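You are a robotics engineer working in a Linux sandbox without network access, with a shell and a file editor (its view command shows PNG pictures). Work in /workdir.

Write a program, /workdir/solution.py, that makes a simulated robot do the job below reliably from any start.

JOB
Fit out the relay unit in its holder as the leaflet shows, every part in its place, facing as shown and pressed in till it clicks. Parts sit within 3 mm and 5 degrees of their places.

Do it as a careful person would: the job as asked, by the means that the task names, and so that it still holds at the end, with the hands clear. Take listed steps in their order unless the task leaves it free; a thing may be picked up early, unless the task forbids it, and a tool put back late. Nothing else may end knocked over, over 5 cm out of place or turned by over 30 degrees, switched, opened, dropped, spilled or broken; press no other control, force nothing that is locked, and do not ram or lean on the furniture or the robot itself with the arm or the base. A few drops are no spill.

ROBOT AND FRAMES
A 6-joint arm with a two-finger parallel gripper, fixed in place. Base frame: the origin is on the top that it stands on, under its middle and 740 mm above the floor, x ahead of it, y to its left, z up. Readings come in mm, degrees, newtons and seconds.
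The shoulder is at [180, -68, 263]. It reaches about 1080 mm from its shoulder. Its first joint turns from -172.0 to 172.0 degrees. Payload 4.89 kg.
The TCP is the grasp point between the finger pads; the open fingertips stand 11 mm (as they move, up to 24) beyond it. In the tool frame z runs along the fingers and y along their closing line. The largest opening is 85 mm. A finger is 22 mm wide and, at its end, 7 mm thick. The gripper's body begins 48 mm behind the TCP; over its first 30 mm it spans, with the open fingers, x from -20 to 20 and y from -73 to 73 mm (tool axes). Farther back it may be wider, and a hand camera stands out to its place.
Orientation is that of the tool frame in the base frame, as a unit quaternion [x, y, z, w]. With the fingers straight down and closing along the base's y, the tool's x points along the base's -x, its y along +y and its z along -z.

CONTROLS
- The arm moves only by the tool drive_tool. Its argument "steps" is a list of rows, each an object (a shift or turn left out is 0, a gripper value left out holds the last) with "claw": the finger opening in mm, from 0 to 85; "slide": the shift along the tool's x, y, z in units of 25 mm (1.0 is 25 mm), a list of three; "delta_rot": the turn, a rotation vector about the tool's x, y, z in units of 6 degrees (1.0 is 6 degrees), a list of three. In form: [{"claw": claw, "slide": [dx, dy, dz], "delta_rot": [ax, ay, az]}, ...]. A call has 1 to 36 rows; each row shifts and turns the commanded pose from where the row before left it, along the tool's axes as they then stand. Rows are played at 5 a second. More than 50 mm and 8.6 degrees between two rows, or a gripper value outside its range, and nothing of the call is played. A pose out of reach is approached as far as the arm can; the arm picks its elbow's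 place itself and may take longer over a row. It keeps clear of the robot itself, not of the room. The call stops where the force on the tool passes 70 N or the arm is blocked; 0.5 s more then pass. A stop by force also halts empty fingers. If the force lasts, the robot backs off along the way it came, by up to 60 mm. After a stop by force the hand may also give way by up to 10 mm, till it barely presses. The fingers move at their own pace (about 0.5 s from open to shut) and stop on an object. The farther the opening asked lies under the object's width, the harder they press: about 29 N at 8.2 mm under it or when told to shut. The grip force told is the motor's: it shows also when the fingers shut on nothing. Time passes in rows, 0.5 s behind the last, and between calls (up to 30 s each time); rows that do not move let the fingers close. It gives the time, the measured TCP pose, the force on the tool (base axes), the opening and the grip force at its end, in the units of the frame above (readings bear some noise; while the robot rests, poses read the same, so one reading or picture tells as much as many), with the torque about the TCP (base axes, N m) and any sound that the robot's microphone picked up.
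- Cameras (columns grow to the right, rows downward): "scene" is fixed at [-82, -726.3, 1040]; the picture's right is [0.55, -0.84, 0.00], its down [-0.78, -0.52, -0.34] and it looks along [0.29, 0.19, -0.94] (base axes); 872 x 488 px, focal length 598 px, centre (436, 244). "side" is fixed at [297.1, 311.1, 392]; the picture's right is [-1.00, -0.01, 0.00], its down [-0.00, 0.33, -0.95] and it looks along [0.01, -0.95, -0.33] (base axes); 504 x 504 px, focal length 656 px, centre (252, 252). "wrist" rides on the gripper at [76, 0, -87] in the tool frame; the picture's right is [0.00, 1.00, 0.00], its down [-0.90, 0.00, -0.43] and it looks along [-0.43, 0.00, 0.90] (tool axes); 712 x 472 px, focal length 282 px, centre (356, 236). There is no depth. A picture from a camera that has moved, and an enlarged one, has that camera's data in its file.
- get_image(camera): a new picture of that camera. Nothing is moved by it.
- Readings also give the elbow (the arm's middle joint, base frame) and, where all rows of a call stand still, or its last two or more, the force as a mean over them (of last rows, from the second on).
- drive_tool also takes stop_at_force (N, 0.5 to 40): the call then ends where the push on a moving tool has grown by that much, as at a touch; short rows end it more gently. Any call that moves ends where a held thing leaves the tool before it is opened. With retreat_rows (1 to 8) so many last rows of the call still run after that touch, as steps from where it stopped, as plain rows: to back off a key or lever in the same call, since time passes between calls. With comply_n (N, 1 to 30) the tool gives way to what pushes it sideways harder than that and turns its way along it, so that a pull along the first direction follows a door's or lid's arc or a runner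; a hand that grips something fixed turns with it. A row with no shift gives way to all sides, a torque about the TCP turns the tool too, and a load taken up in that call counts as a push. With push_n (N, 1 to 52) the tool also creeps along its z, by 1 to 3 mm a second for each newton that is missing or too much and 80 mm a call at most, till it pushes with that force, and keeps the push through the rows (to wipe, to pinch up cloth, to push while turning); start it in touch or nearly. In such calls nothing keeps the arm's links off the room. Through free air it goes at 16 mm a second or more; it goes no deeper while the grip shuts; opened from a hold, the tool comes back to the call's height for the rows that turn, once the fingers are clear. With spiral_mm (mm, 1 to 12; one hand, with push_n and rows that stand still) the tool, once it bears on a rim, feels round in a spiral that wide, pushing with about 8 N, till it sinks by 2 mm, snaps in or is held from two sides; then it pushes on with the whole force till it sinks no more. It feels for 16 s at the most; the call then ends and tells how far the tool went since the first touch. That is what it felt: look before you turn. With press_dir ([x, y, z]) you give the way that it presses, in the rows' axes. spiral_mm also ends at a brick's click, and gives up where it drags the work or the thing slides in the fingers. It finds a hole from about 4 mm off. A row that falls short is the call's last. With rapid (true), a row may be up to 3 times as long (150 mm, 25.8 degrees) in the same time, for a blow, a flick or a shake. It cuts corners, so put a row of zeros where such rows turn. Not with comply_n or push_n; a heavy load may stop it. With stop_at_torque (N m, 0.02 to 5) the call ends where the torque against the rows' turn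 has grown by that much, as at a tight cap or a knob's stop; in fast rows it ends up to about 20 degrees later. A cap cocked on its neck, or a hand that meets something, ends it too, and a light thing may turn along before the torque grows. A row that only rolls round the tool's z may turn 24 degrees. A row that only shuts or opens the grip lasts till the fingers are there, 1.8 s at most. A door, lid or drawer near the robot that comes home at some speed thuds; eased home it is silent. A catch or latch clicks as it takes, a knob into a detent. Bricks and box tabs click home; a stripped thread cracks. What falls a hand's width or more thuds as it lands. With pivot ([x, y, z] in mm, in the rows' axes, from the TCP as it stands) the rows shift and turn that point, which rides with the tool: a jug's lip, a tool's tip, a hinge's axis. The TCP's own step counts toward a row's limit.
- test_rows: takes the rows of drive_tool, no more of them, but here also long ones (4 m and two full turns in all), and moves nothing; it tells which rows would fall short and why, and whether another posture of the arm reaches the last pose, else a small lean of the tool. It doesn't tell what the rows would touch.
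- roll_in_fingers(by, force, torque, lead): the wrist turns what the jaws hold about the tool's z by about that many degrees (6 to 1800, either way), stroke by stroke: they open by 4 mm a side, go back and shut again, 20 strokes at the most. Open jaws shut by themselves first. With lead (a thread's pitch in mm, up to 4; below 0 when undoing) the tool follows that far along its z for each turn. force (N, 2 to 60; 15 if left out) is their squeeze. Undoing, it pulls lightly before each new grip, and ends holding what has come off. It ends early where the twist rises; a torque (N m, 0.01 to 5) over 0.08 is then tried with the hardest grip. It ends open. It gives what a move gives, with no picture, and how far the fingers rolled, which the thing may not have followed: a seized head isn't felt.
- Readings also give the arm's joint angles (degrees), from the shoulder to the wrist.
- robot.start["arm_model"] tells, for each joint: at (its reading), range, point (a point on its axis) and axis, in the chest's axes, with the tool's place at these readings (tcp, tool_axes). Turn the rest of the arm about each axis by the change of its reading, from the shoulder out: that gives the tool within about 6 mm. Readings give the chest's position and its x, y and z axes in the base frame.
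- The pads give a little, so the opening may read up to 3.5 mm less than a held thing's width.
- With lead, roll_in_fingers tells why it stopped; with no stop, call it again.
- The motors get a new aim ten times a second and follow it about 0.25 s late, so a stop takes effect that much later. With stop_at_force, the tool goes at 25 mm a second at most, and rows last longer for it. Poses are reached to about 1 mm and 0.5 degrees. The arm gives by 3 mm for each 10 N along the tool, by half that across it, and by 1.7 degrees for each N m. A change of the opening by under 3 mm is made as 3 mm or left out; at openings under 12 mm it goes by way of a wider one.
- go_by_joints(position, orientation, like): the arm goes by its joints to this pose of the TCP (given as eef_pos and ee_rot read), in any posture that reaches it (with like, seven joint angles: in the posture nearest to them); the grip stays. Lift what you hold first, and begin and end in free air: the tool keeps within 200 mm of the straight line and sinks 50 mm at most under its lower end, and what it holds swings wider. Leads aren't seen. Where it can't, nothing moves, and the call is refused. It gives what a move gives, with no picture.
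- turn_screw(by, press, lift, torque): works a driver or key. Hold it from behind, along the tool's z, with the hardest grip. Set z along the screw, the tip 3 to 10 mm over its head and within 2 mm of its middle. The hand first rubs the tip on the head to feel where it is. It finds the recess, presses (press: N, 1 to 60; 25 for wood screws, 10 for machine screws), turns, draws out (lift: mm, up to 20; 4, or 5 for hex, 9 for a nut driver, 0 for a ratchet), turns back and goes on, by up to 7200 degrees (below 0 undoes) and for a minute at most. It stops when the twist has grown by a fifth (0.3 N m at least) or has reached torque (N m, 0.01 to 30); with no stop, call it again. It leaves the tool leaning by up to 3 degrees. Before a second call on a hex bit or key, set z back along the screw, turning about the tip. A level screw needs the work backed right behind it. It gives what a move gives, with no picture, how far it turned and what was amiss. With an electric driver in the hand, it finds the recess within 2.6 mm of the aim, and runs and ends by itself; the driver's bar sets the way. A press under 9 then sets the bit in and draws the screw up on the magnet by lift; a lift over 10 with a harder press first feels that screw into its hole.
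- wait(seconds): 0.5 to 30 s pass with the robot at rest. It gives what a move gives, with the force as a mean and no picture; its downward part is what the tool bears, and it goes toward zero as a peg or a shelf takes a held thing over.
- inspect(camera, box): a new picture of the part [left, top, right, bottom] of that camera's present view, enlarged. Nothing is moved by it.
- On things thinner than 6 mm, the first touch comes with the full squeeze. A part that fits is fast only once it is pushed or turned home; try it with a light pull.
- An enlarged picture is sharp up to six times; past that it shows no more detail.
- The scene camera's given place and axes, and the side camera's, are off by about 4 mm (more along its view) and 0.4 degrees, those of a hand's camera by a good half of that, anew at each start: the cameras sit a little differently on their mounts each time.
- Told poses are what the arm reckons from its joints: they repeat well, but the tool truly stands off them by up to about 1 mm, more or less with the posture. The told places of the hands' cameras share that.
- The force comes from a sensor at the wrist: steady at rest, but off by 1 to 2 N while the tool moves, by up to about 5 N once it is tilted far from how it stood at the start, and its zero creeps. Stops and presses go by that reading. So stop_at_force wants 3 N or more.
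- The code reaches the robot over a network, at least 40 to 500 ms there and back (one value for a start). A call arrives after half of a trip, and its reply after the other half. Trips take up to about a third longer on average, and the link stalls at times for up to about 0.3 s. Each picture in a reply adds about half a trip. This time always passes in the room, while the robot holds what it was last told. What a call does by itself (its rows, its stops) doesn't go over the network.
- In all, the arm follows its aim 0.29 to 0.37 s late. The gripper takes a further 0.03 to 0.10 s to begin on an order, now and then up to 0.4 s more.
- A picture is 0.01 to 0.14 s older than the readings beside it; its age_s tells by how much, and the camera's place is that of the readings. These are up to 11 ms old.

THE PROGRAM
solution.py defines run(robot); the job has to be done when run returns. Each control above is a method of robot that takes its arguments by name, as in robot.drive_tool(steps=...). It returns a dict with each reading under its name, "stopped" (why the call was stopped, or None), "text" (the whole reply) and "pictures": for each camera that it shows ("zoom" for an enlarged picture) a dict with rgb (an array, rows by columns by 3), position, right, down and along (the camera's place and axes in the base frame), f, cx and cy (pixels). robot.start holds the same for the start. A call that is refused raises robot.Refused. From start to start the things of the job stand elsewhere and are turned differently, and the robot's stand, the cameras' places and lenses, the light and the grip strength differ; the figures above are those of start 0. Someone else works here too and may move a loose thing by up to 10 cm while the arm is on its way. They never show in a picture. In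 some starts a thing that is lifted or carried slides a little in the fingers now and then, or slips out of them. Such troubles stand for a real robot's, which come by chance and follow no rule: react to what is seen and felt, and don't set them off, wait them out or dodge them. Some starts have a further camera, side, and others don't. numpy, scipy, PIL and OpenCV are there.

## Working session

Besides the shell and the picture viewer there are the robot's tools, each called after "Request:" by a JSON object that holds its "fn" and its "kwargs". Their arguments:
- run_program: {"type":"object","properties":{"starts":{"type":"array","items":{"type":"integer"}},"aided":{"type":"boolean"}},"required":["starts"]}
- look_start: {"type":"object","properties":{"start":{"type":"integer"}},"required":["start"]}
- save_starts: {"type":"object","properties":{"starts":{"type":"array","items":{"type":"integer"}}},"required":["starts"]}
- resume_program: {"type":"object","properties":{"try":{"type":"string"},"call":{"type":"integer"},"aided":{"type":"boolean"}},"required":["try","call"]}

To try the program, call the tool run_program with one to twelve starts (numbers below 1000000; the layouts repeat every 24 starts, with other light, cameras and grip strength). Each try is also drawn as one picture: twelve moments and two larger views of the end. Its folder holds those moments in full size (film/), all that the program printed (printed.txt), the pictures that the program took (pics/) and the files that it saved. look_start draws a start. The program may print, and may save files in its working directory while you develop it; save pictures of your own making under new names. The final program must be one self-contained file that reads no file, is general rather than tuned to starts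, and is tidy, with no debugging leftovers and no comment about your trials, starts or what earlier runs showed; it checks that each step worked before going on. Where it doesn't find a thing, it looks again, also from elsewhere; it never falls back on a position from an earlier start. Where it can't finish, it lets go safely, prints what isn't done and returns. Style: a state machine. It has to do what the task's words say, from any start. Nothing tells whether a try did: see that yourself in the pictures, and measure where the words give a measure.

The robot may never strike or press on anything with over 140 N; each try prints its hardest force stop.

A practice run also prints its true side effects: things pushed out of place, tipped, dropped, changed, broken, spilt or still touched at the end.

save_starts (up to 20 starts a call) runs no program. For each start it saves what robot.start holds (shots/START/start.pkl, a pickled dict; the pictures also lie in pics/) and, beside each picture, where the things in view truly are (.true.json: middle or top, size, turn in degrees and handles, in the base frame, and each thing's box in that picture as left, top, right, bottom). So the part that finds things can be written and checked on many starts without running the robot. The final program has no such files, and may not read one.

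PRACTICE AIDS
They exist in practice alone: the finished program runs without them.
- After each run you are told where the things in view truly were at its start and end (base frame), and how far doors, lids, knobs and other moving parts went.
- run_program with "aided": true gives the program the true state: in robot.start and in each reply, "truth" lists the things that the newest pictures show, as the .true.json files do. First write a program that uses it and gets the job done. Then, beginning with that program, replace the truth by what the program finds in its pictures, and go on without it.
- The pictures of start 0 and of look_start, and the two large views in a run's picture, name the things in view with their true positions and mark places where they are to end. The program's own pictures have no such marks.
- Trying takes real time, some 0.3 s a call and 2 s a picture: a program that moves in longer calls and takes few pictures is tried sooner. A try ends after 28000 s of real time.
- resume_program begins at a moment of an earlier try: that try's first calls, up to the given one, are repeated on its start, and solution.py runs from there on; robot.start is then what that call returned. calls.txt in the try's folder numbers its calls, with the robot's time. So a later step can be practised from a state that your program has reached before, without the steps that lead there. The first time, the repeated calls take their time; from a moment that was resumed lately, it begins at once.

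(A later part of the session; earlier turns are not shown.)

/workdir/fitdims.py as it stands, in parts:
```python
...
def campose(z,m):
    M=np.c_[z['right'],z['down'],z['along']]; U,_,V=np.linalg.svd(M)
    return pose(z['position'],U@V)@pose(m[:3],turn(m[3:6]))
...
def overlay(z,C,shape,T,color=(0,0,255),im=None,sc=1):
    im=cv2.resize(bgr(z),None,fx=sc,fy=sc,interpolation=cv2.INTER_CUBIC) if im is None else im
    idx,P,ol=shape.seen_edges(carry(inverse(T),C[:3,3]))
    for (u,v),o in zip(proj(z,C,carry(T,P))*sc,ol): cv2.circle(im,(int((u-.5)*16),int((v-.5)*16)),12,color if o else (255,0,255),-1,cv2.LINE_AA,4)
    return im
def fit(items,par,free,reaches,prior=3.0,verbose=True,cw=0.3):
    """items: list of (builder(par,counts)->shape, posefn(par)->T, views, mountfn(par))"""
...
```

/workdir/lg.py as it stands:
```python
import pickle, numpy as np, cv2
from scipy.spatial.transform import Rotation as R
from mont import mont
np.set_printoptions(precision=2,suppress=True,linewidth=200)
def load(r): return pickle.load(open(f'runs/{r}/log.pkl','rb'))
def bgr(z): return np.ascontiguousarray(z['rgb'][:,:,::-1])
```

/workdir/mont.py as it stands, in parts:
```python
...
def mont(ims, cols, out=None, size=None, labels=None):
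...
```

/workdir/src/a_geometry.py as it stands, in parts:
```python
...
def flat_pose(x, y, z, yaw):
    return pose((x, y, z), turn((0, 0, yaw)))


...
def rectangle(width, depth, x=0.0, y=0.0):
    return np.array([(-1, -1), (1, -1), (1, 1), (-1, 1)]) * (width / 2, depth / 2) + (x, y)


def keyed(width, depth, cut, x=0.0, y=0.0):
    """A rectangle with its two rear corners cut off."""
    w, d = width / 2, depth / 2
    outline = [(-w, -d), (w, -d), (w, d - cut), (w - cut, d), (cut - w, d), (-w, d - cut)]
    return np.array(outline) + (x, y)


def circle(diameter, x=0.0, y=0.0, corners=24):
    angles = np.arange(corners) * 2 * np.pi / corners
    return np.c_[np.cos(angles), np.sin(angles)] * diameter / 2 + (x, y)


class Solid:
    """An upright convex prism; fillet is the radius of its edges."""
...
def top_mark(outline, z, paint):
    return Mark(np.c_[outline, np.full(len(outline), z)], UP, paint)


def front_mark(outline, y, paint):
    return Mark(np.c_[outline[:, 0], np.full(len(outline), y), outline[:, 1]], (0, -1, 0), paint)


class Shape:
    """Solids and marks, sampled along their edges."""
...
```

View /workdir/v/p_relay.png

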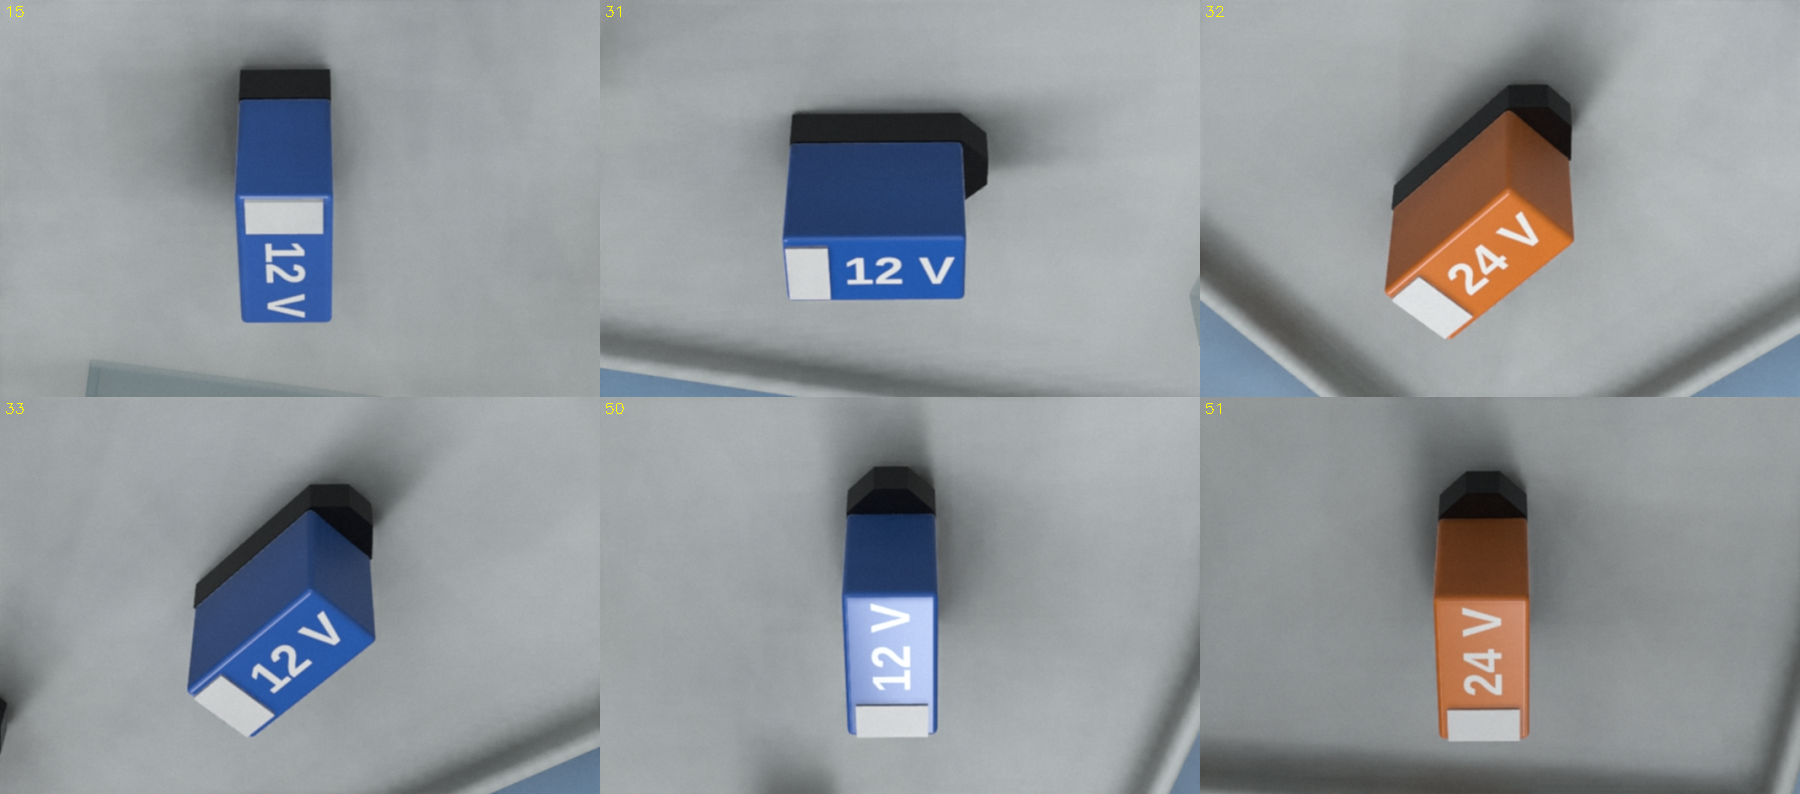

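View /workdir/v/p_term.png

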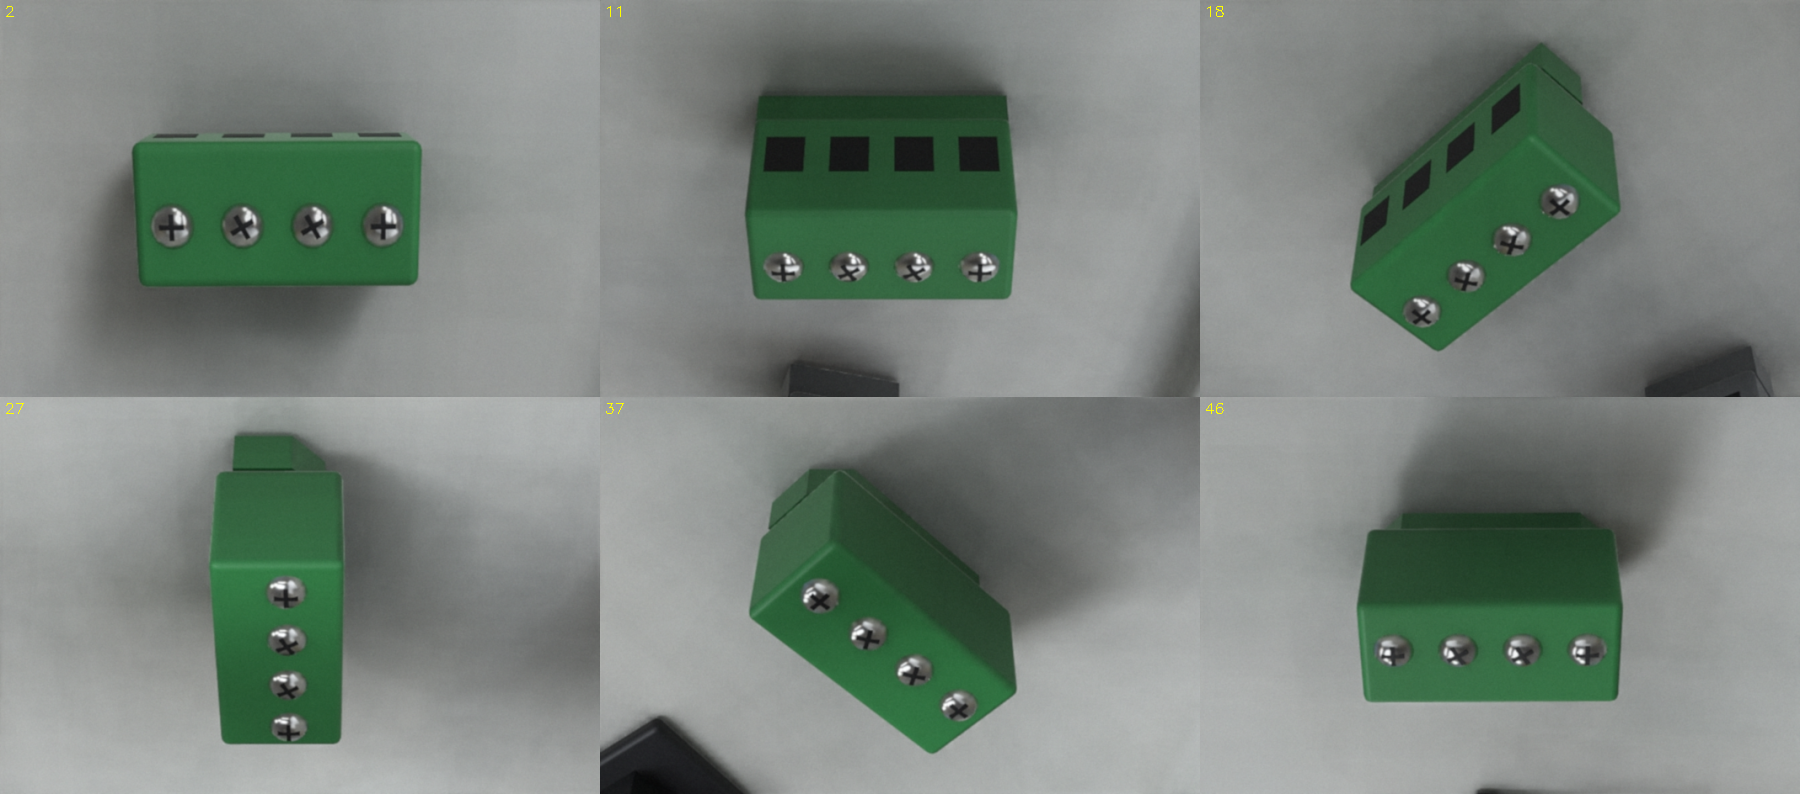

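View /workdir/v/p_proc.png

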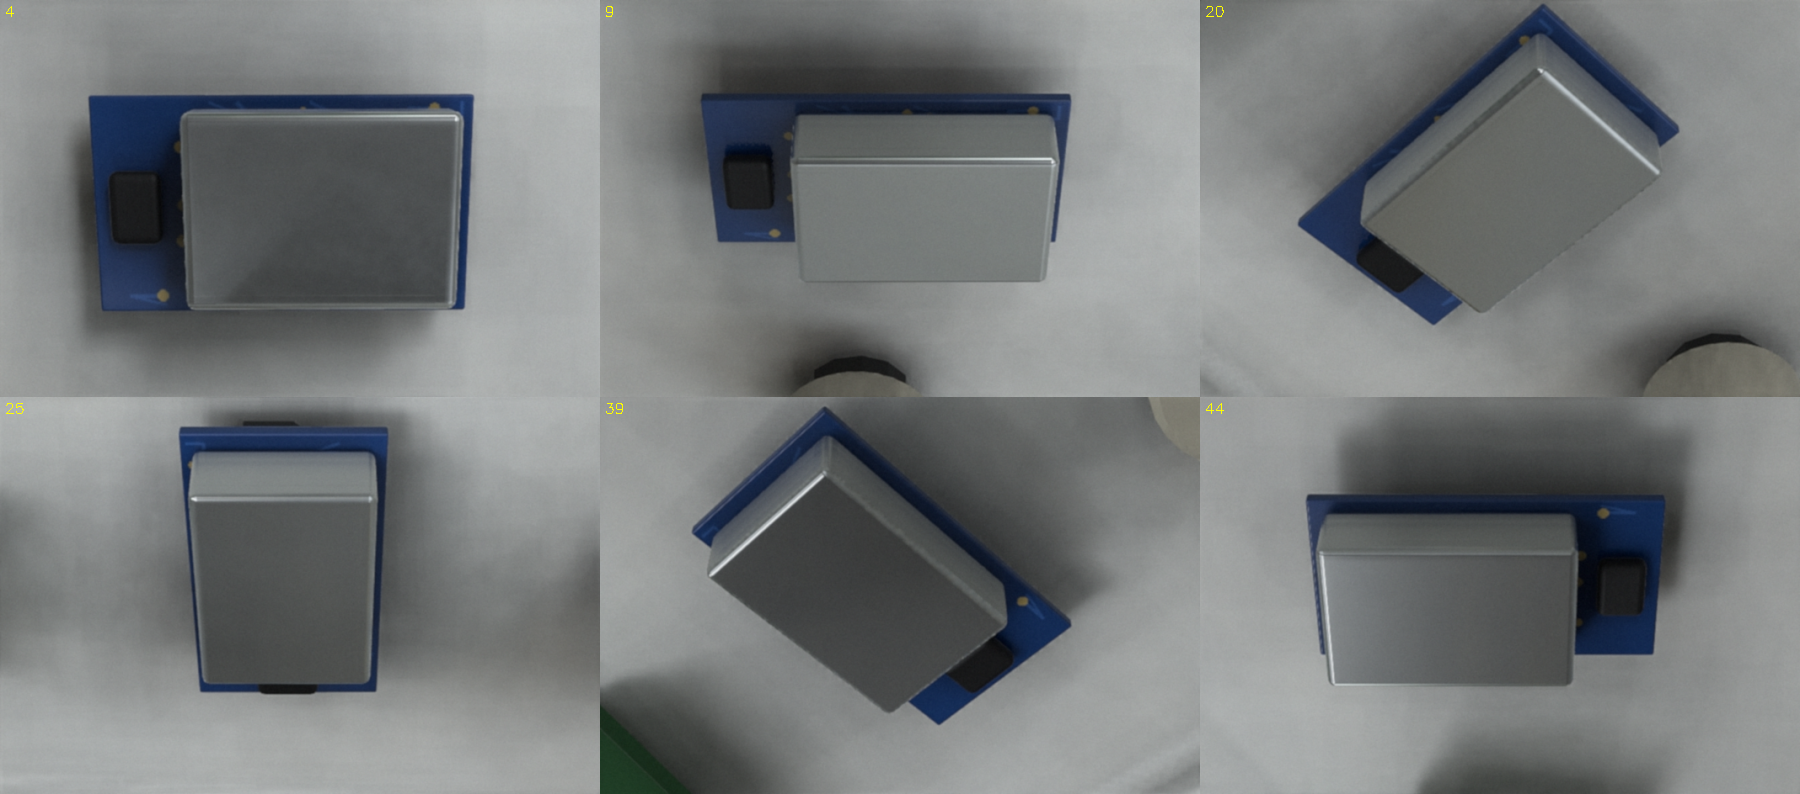

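View /workdir/v/p_sink.png

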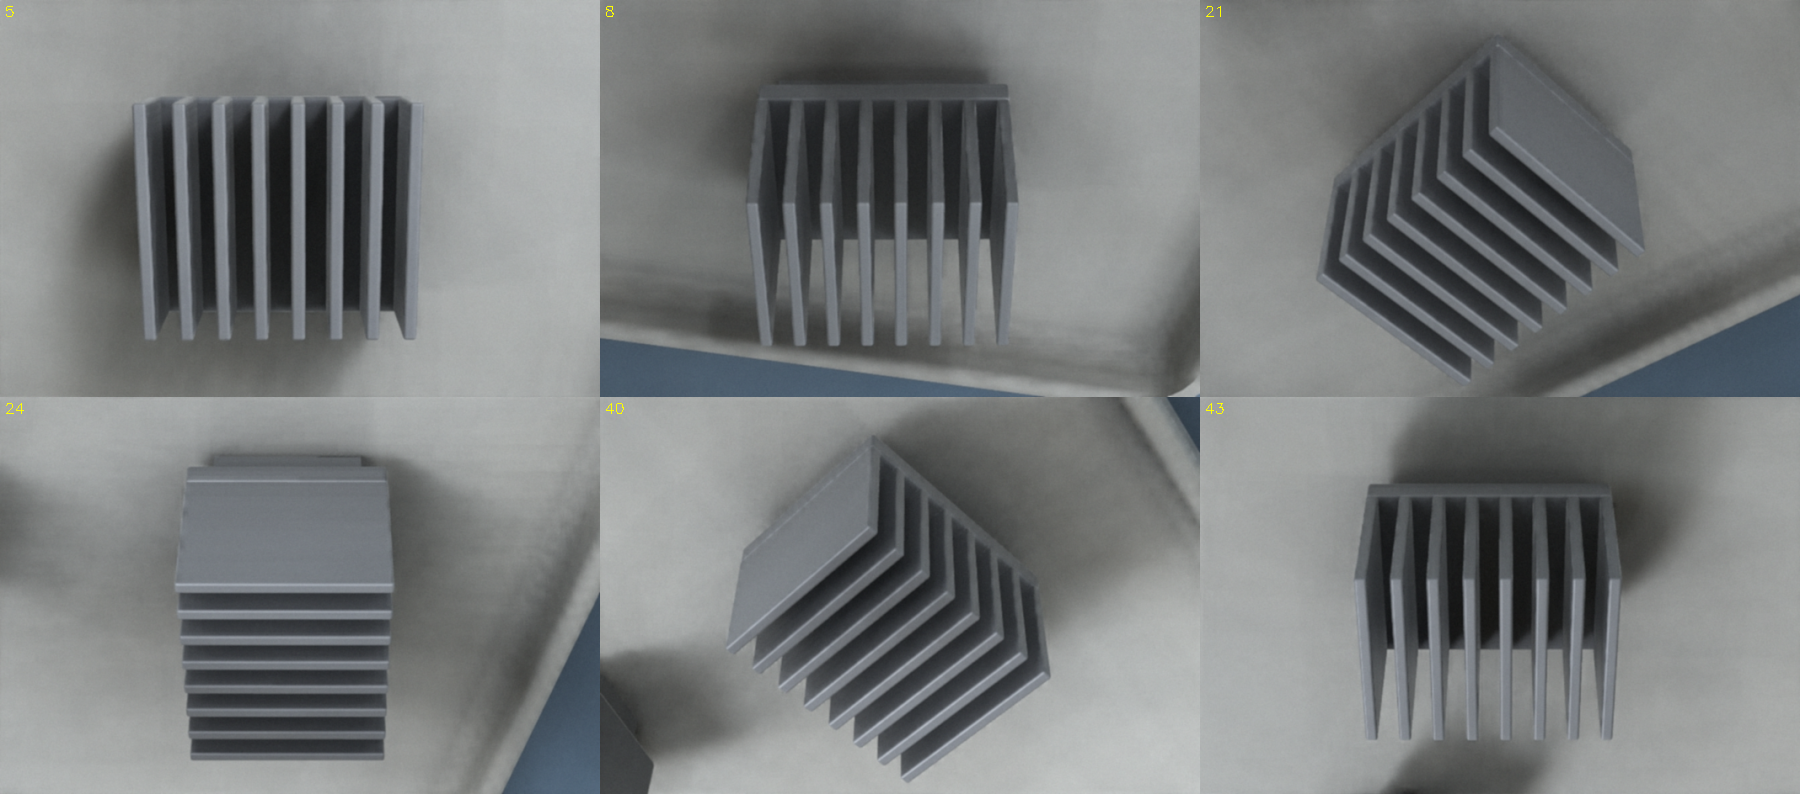

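View /workdir/v/p_fuse.png

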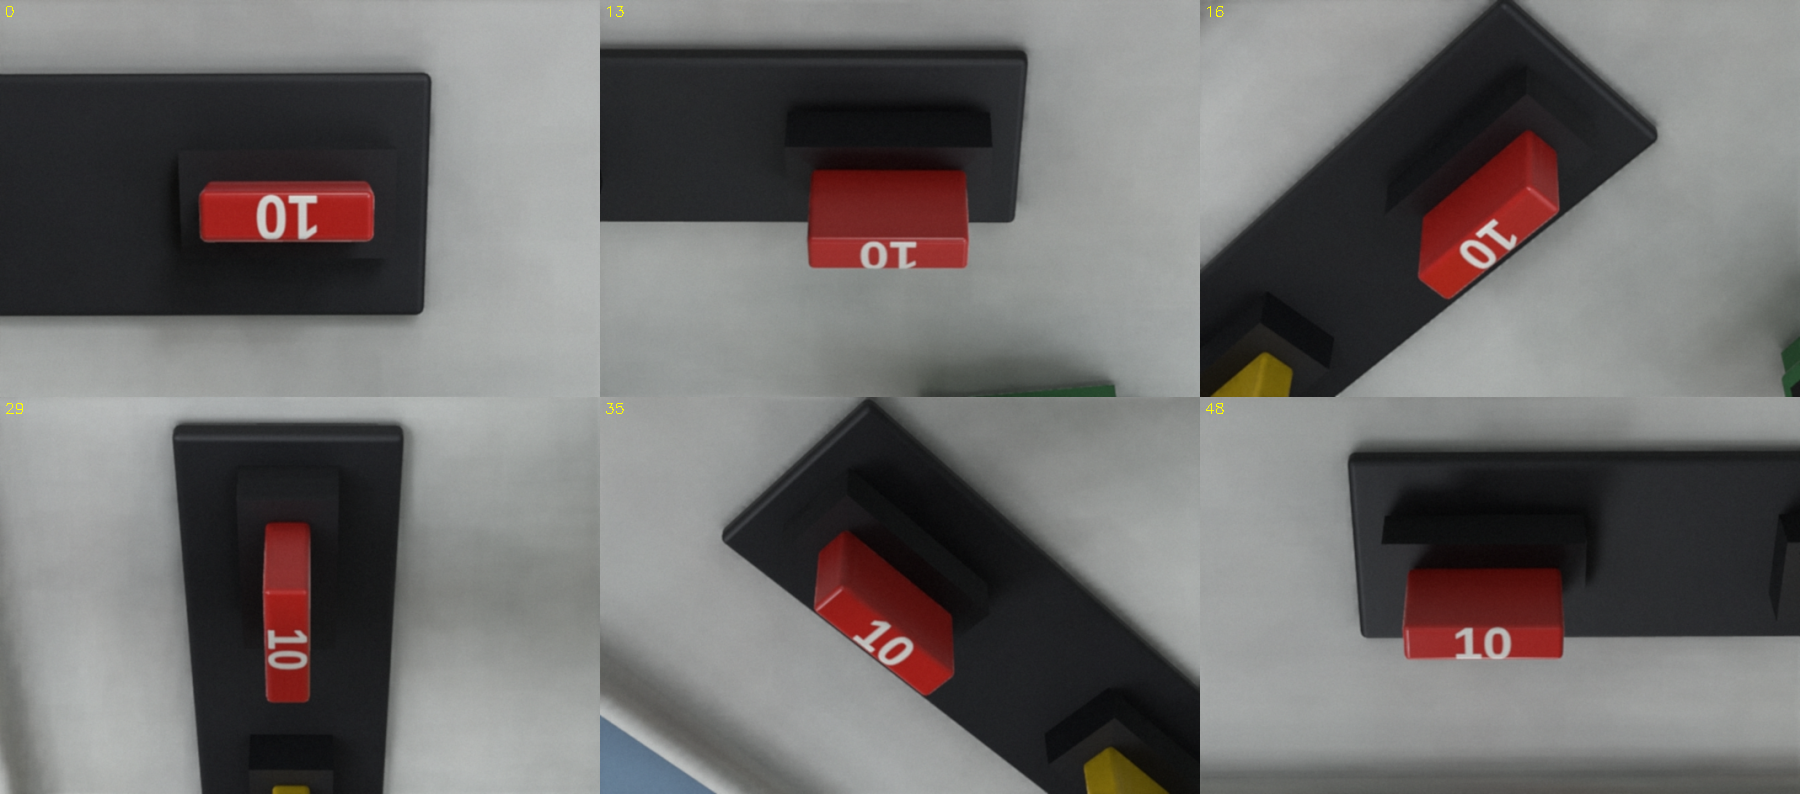

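View /workdir/v/p_guard.png

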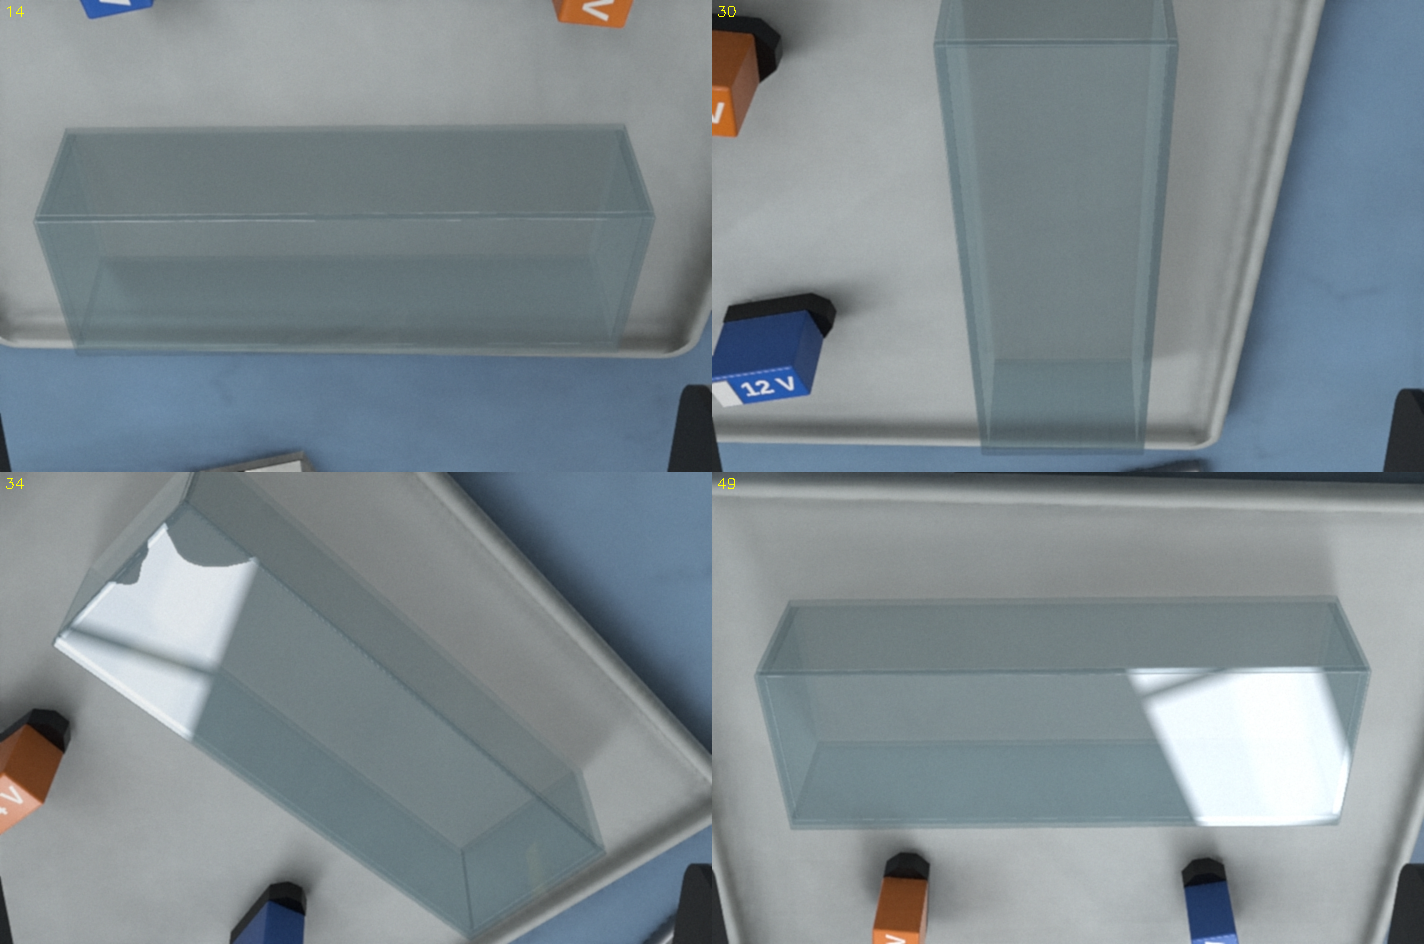

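```bash
cd /workdir && cat > fitparts.py <<'EOF'
from fitdims import *
L=load('008_start0')
par=dict(m0=0,m1=0,m2=0,m3=0,m4=0,m5=0,
 r_fw=13,r_fd=29,r_fc=4,r_fh=6,r_bw=13,r_b0=-14.5,r_b1=10.5,r_bh=26,r_tw=11,r_t0=-14,r_t1=-8,r_th=27,
 t_fw=31,t_fd=11,t_fc=4,t_fy=0,t_fh=6,t_bw=30.5,t_bd=15,t_bh=23,t_hw=5,t_h0=10,t_h1=17,t_p=7.6,t_sy=2,t_sd=4.6,
 s_fw=17,s_bw=17,s_p=7.6,
 p_fw=36,p_fd=10,p_fh=8,p_w=44,p_d=24,p_h=9.6,p_cw=30,p_cd=21,p_cx=-5.5,p_ch=18,p_kw=6,p_kd=8,p_kx=16.5,p_kh=12,
 h_fw=26,h_fd=18,h_fh=5,h_w=30,h_d=24,h_ph=8,h_h=26,h_t=1.3,h_p=4.1,
 b_fw=16.5,b_fh=7,b_w=23,b_h=19,b_hw=4,
 f_w=19,f_d=5,f_0=7,f_h=19,
 g_w=132,g_d=45,g_h=33,g_t=2)
def relay(p,c):
    return Shape([Solid(keyed(p['r_fw'],p['r_fd'],p['r_fc']),0,p['r_fh'],'k'),Solid(rectangle(p['r_bw'],p['r_b1']-p['r_b0'],0,(p['r_b1']+p['r_b0'])/2),p['r_fh'],p['r_bh'],'c',0.8),
      Solid(rectangle(p['r_tw'],p['r_t1']-p['r_t0'],0,(p['r_t1']+p['r_t0'])/2),p['r_bh'],p['r_th'],'w')],counts=c)
def block(p,c,n,k):
    xs=(np.arange(n)-(n-1)/2)*p[k+'_p']
    M=[front_mark(rectangle(p['t_hw'],p['t_h1']-p['t_h0'],x,(p['t_h1']+p['t_h0'])/2),-p['t_bd']/2,'k') for x in xs]
    M+=[top_mark(circle(p['t_sd'],x,p['t_sy'],12),p['t_bh']+0.3,'s') for x in xs]
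    return Shape([Solid(keyed(p[k+'_fw'],p['t_fd'],p['t_fc'],0,p['t_fy']),0,p['t_fh'],'g'),Solid(rectangle(p[k+'_bw'],p['t_bd']),p['t_fh'],p['t_bh'],'g',0.8)],M,counts=c)
def proc(p,c):
    return Shape([Solid(keyed(p['p_fw'],p['p_fd'],4),0,p['p_fh'],'k'),Solid(rectangle(p['p_w'],p['p_d']),p['p_fh'],p['p_h'],'b',0.2),
      Solid(rectangle(p['p_cw'],p['p_cd'],p['p_cx']),p['p_h'],p['p_ch'],'s',0.8),Solid(rectangle(p['p_kw'],p['p_kd'],p['p_kx']),p['p_h'],p['p_kh'],'k',0.6)],counts=c)
def sink(p,c):
    return Shape([Solid(rectangle(p['h_fw'],p['h_fd']),0,p['h_fh'],'k'),Solid(rectangle(p['h_w'],p['h_d']),p['h_fh'],p['h_ph'],'b',0.3)]+
      [Solid(rectangle(p['h_t'],p['h_d'],(i-3.5)*p['h_p']),p['h_ph'],p['h_h'],'b',0.3) for i in range(8)],counts=c)
def buzzer(p,c):
    return Shape([Solid(circle(p['b_fw'],0,0,12),0,p['b_fh'],'k'),Solid(circle(p['b_w'],0,0,36),p['b_fh'],p['b_h'],'c')],[top_mark(circle(p['b_hw'],0,0,12),p['b_h'],'k')],counts=c)
def fuse(p,c): return Shape([Solid(rectangle(p['f_w'],p['f_d']),p['f_0'],p['f_h'],'r',0.8)],counts=c)
def guard(p,c): return Shape([Solid(rectangle(p['g_w'],p['g_d']),0,p['g_h'],'r',0.3)],counts=c,spacing=2)
B=dict(fuse=fuse,fuseY=fuse,term=lambda p,c:block(p,c,4,'t'),supply=lambda p,c:block(p,c,2,'s'),proc=proc,sink=sink,buzzer=buzzer,guard=guard,relayB=relay,relayO=relay)
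items={}
for i,z in enumerate(L): z['i']=i; par.update({f'_{i}{k}':0 for k in 'xyz'})
mf=lambda p,z: np.array([p['m%d'%i] for i in range(6)])+[p[f"_{z['i']}x"],p[f"_{z['i']}y"],p[f"_{z['i']}z"],0,0,0]
for n in B:
    V=[z for z in L if z['tag'][0]==n]; t=V[0]['tag']
    par.update({n+'.x':t[1],n+'.y':t[2],n+'.a':t[3],n+'.z':7 if n[:4]=='fuse' else 4})
    items[n]=(B[n],(lambda p,n=n: flat_pose(p[n+'.x'],p[n+'.y'],p[n+'.z'],p[n+'.a'])),V,mf)
def show(names,par,out='v/a.png',cols=3,size=600):
    mont([overlay(z,campose(z,mf(par,z)),items[n][0](par,None),items[n][1](par)) for n in names for z in items[n][2]],cols,out,size)
if __name__=='__main__':
    ms=['m%d'%i for i in range(6)]
    N=['fuse','fuseY','term','relayB','relayO','proc']
    par=fit([items[n] for n in N],par,ms[:3],[4,3,2,2,1.5])
    par=fit([items[n] for n in N],par,ms+[n+k for n in N for k in ('.x','.y','.a')],[1.5,1.2,1])
    print({k:round(float(v),2) for k,v in par.items() if k[0]=='m' or '.' in k}); pickle.dump(par,open('parts0.pkl','wb'))
    show(['term','supply','proc','sink','buzzer'],par,cols=6,size=330)
EOF
time python3 fitparts.py
```

```text
reach 4 n 6096 med 0.688 step 1.78
reach 3 n 6301 med 0.518 step 0.23
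reach 2 n 6204 med 0.49 step 0.13
reach 2 n 6205 med 0.494 step 0.05
reach 1.5 n 6071 med 0.464 step 0.09
reach 1.5 n 6043 med 0.242 step 2.16
reach 1.2 n 6277 med 0.189 step 0.3
reach 1 n 6226 med 0.168 step 0.19
{'m0': 2.4, 'm1': 1.57, 'm2': -1.17, 'm3': 0.72, 'm4': -0.13, 'm5': 0.1, 'fuse.x': 194.32, 'fuse.y': -823.77, 'fuse.a': -78.44, 'fuse.z': 7.0, 'fuseY.x': 204.65, 'fuseY.y': -872.68, 'fuseY.a': -77.92, 'fuseY.z': 7.0, 'term.x': 247.05, 'term.y': -792.27, 'term.a': -70.12, 'term.z': 4.0, 'supply.x': 301.0, 'supply.y': -780.0, 'supply.a': -86.0, 'supply.z': 4.0, 'proc.x': 318.2, 'proc.y': -864.19, 'proc.a': -73.33, 'proc.z': 4.0, 'sink.x': 351.0, 'sink.y': -769.0, 'sink.a': -66.0, 'sink.z': 4.0, 'buzzer.x': 369.0, 'buzzer.y': -852.0, 'buzzer.a': -78.0, 'buzzer.z': 4.0, 'guard.x': 346.0, 'guard.y': -294.0, 'guard.a': -108.0, 'guard.z': 4.0, 'relayB.x': 258.59, 'relayB.y': -311.88, 'relayB.a': -95.41, 'relayB.z': 4.0, 'relayO.x': 192.73, 'relayO.y': -288.29, 'relayO.a': -103.14, 'relayO.z': 4.0}
real	0m8.849s
user	0m9.011s
sys	0m0.304s
```

View /workdir/v/a.png

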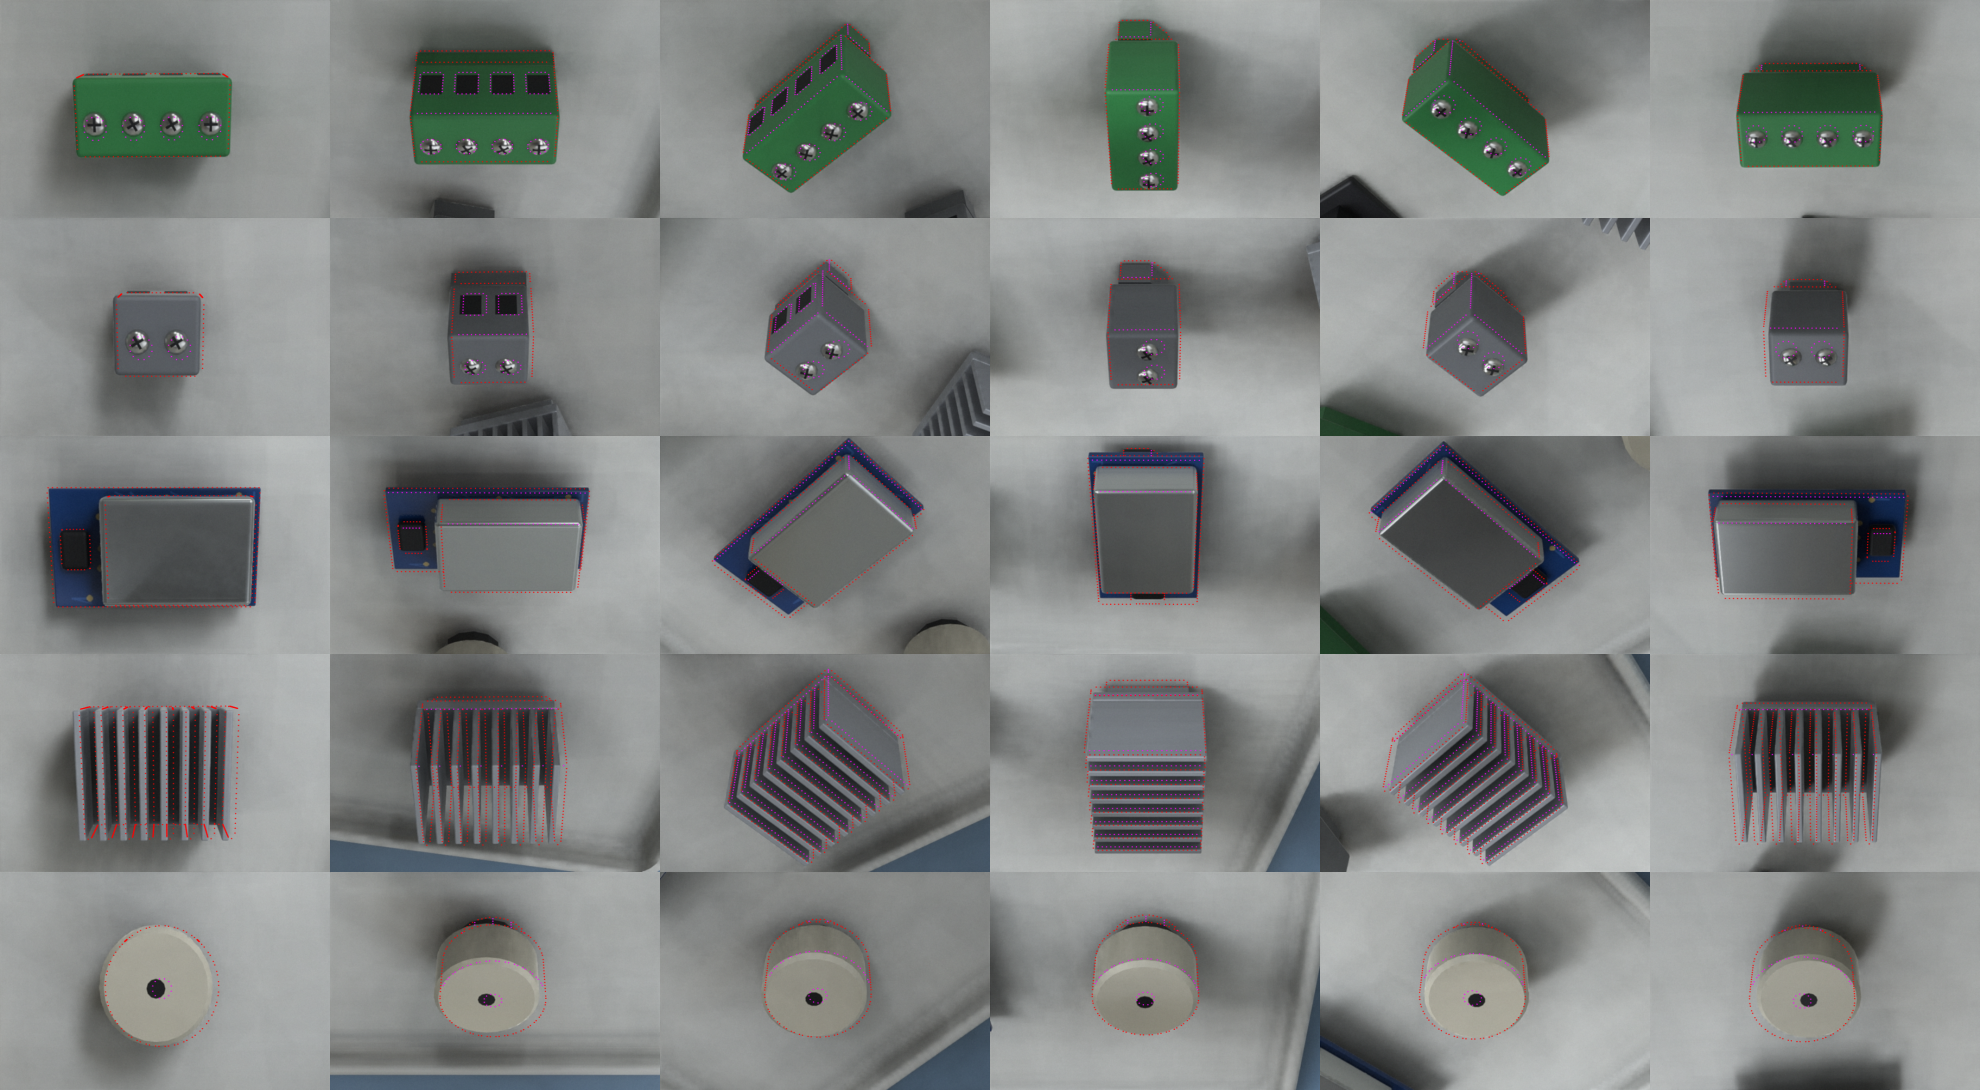

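```bash
cd /workdir && cat > fitparts2.py <<'EOF'
from fitparts import *
par=pickle.load(open('parts0.pkl','rb'))
def buzzer(p,c):
    return Shape([Solid(circle(p['b_fw'],0,0,12),0,p['b_fh'],'k'),Solid(circle(p['b_w'],0,0,36),p['b_fh'],p['b_ch'],'c'),Solid(circle(p['b_w'],0,0,36),p['b_ch'],p['b_h'],'c',0,circle(p['b_tw'],0,0,36))],[top_mark(circle(p['b_hw'],0,0,12),p['b_h'],'k')],counts=c)
items['buzzer']=(buzzer,)+items['buzzer'][1:]
par.update(b_ch=17.5,b_tw=21,b_h=18.5,p_fh=7,p_h=8.6,p_ch=17.6,p_kh=11,h_fh=6,h_ph=9)
for n in ['supply','sink','buzzer']: par[n+'.y']-=1.2; par[n+'.x']+=0.2
par['guard.y']-=0.7; par['guard.x']+=0.6
P={'r':['relayB','relayO'],'ts':['term','supply'],'p':['proc'],'h':['sink'],'b':['buzzer'],'f':['fuse','fuseY'],'g':['guard']}
fixed=['g_t','p_fw','p_fd','t_fy']
for rnd in range(2):
  for k,N in P.items():
    pos=[n+s for n in N for s in ('.x','.y','.a') if n+s!='buzzer.a']
    if rnd==0: par=fit([items[n] for n in N],par,pos,[1.2,1],verbose=False)
    par=fit([items[n] for n in N],par,pos+[q for q in par if q[1:2]=='_' and q[0] in k and q not in fixed],[1.2,0.8,0.6] if rnd==0 else [0.6,0.4],prior=1,verbose=rnd)
  par=fit([items[n] for n in items],par,['m%d'%i for i in range(6)]+[n+s for n in items for s in ('.x','.y','.a') if n+s!='buzzer.a'],[0.6])
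  for i,z in enumerate(L):
    it=items[z['tag'][0]]; par=fit([(it[0],it[1],[z],it[3])],par,[f'_{i}x',f'_{i}y'],[0.6],verbose=False)
print({k:round(float(v),2) for k,v in par.items() if k[0]!='_'}); pickle.dump(par,open('parts1.pkl','wb'))
show(['relayB','relayO','supply','proc','sink','buzzer'],par,cols=6,size=330)
EOF
time python3 fitparts2.py
```

```text
reach 0.6 n 14017 med 0.084 step 0.4
reach 0.6 n 1550 med 0.057 step 0.07
reach 0.4 n 1537 med 0.055 step 0.02
reach 0.6 n 2621 med 0.064 step 0.19
reach 0.4 n 2579 med 0.06 step 0.04
reach 0.6 n 1970 med 0.075 step 0.16
reach 0.4 n 1956 med 0.071 step 0.04
reach 0.6 n 4529 med 0.058 step 0.24
reach 0.4 n 4444 med 0.053 step 0.24
reach 0.6 n 1330 med 0.042 step 0.04
reach 0.4 n 1321 med 0.038 step 0.01
reach 0.6 n 1089 med 0.05 step 0.06
reach 0.4 n 1085 med 0.047 step 0.01
reach 0.6 n 960 med 0.164 step 0.08
reach 0.4 n 870 med 0.136 step 0.05
reach 0.6 n 13971 med 0.058 step 0.34
{'m0': 2.27, 'm1': 0.82, 'm2': -1.18, 'm3': 0.47, 'm4': -0.07, 'm5': 0.03, 'r_fw': 12.74, 'r_fd': 29.0, 'r_fc': 3.97, 'r_fh': 6.11, 'r_bw': 12.61, 'r_b0': -14.52, 'r_b1': 10.56, 'r_bh': 26.51, 'r_tw': 10.11, 'r_t0': -13.95, 'r_t1': -8.24, 'r_th': 26.99, 't_fw': 30.96, 't_fd': 10.72, 't_fc': 3.91, 't_fy': 0.0, 't_fh': 6.56, 't_bw': 30.76, 't_bd': 14.88, 't_bh': 23.61, 't_hw': 4.6, 't_h0': 10.6, 't_h1': 16.78, 't_p': 7.6, 't_sy': 1.32, 't_sd': 3.74, 's_fw': 17.01, 's_bw': 16.81, 's_p': 7.58, 'p_fw': 36.0, 'p_fd': 10.0, 'p_fh': 6.92, 'p_w': 43.79, 'p_d': 23.88, 'p_h': 8.37, 'p_cw': 30.91, 'p_cd': 21.04, 'p_cx': -4.4, 'p_ch': 17.13, 'p_kw': 5.34, 'p_kd': 7.86, 'p_kx': 17.21, 'p_kh': 10.5, 'h_fw': 25.62, 'h_fd': 16.53, 'h_fh': 4.81, 'h_w': 29.63, 'h_d': 24.11, 'h_ph': 8.29, 'h_h': 26.2, 'h_t': 1.5, 'h_p': 4.06, 'b_fw': 15.42, 'b_fh': 6.58, 'b_w':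 22.96, 'b_h': 18.75, 'b_hw': 3.7, 'f_w': 19.04, 'f_d': 5.42, 'f_0': 6.48, 'f_h': 18.94, 'g_w': 132.44, 'g_d': 44.7, 'g_h': 31.61, 'g_t': 2.0, 'fuse.x': 194.35, 'fuse.y': -823.77, 'fuse.a': -77.94, 'fuse.z': 7.0, 'fuseY.x': 204.77, 'fuseY.y': -872.7, 'fuseY.a': -78.0, 'fuseY.z': 7.0, 'term.x': 247.07, 'term.y': -792.2, 'term.a': -70.09, 'term.z': 4.0, 'supply.x': 300.8, 'supply.y': -780.91, 'supply.a': -86.03, 'supply.z': 4.0, 'proc.x': 318.34, 'proc.y': -863.94, 'proc.a': -73.01, 'proc.z': 4.0, 'sink.x': 351.69, 'sink.y': -770.02, 'sink.a': -66.07, 'sink.z': 4.0, 'buzzer.x': 369.3, 'buzzer.y': -853.28, 'buzzer.a': -78.0, 'buzzer.z': 4.0, 'guard.x': 346.25, 'guard.y': -295.35, 'guard.a': -107.46, 'guard.z': 4.0, 'relayB.x': 258.63, 'relayB.y': -311.84, 'relayB.a': -95.58, 'relayB.z': 4.0, 'relayO.x': 192.72, 'relayO.y': -288.33, 'relayO.a': -103.39, 'relayO.z': 4.0, 'b_ch': 17.74, 'b_tw': 20.94}
real	0m26.489s
user	0m26.909s
sys	0m0.416s
```

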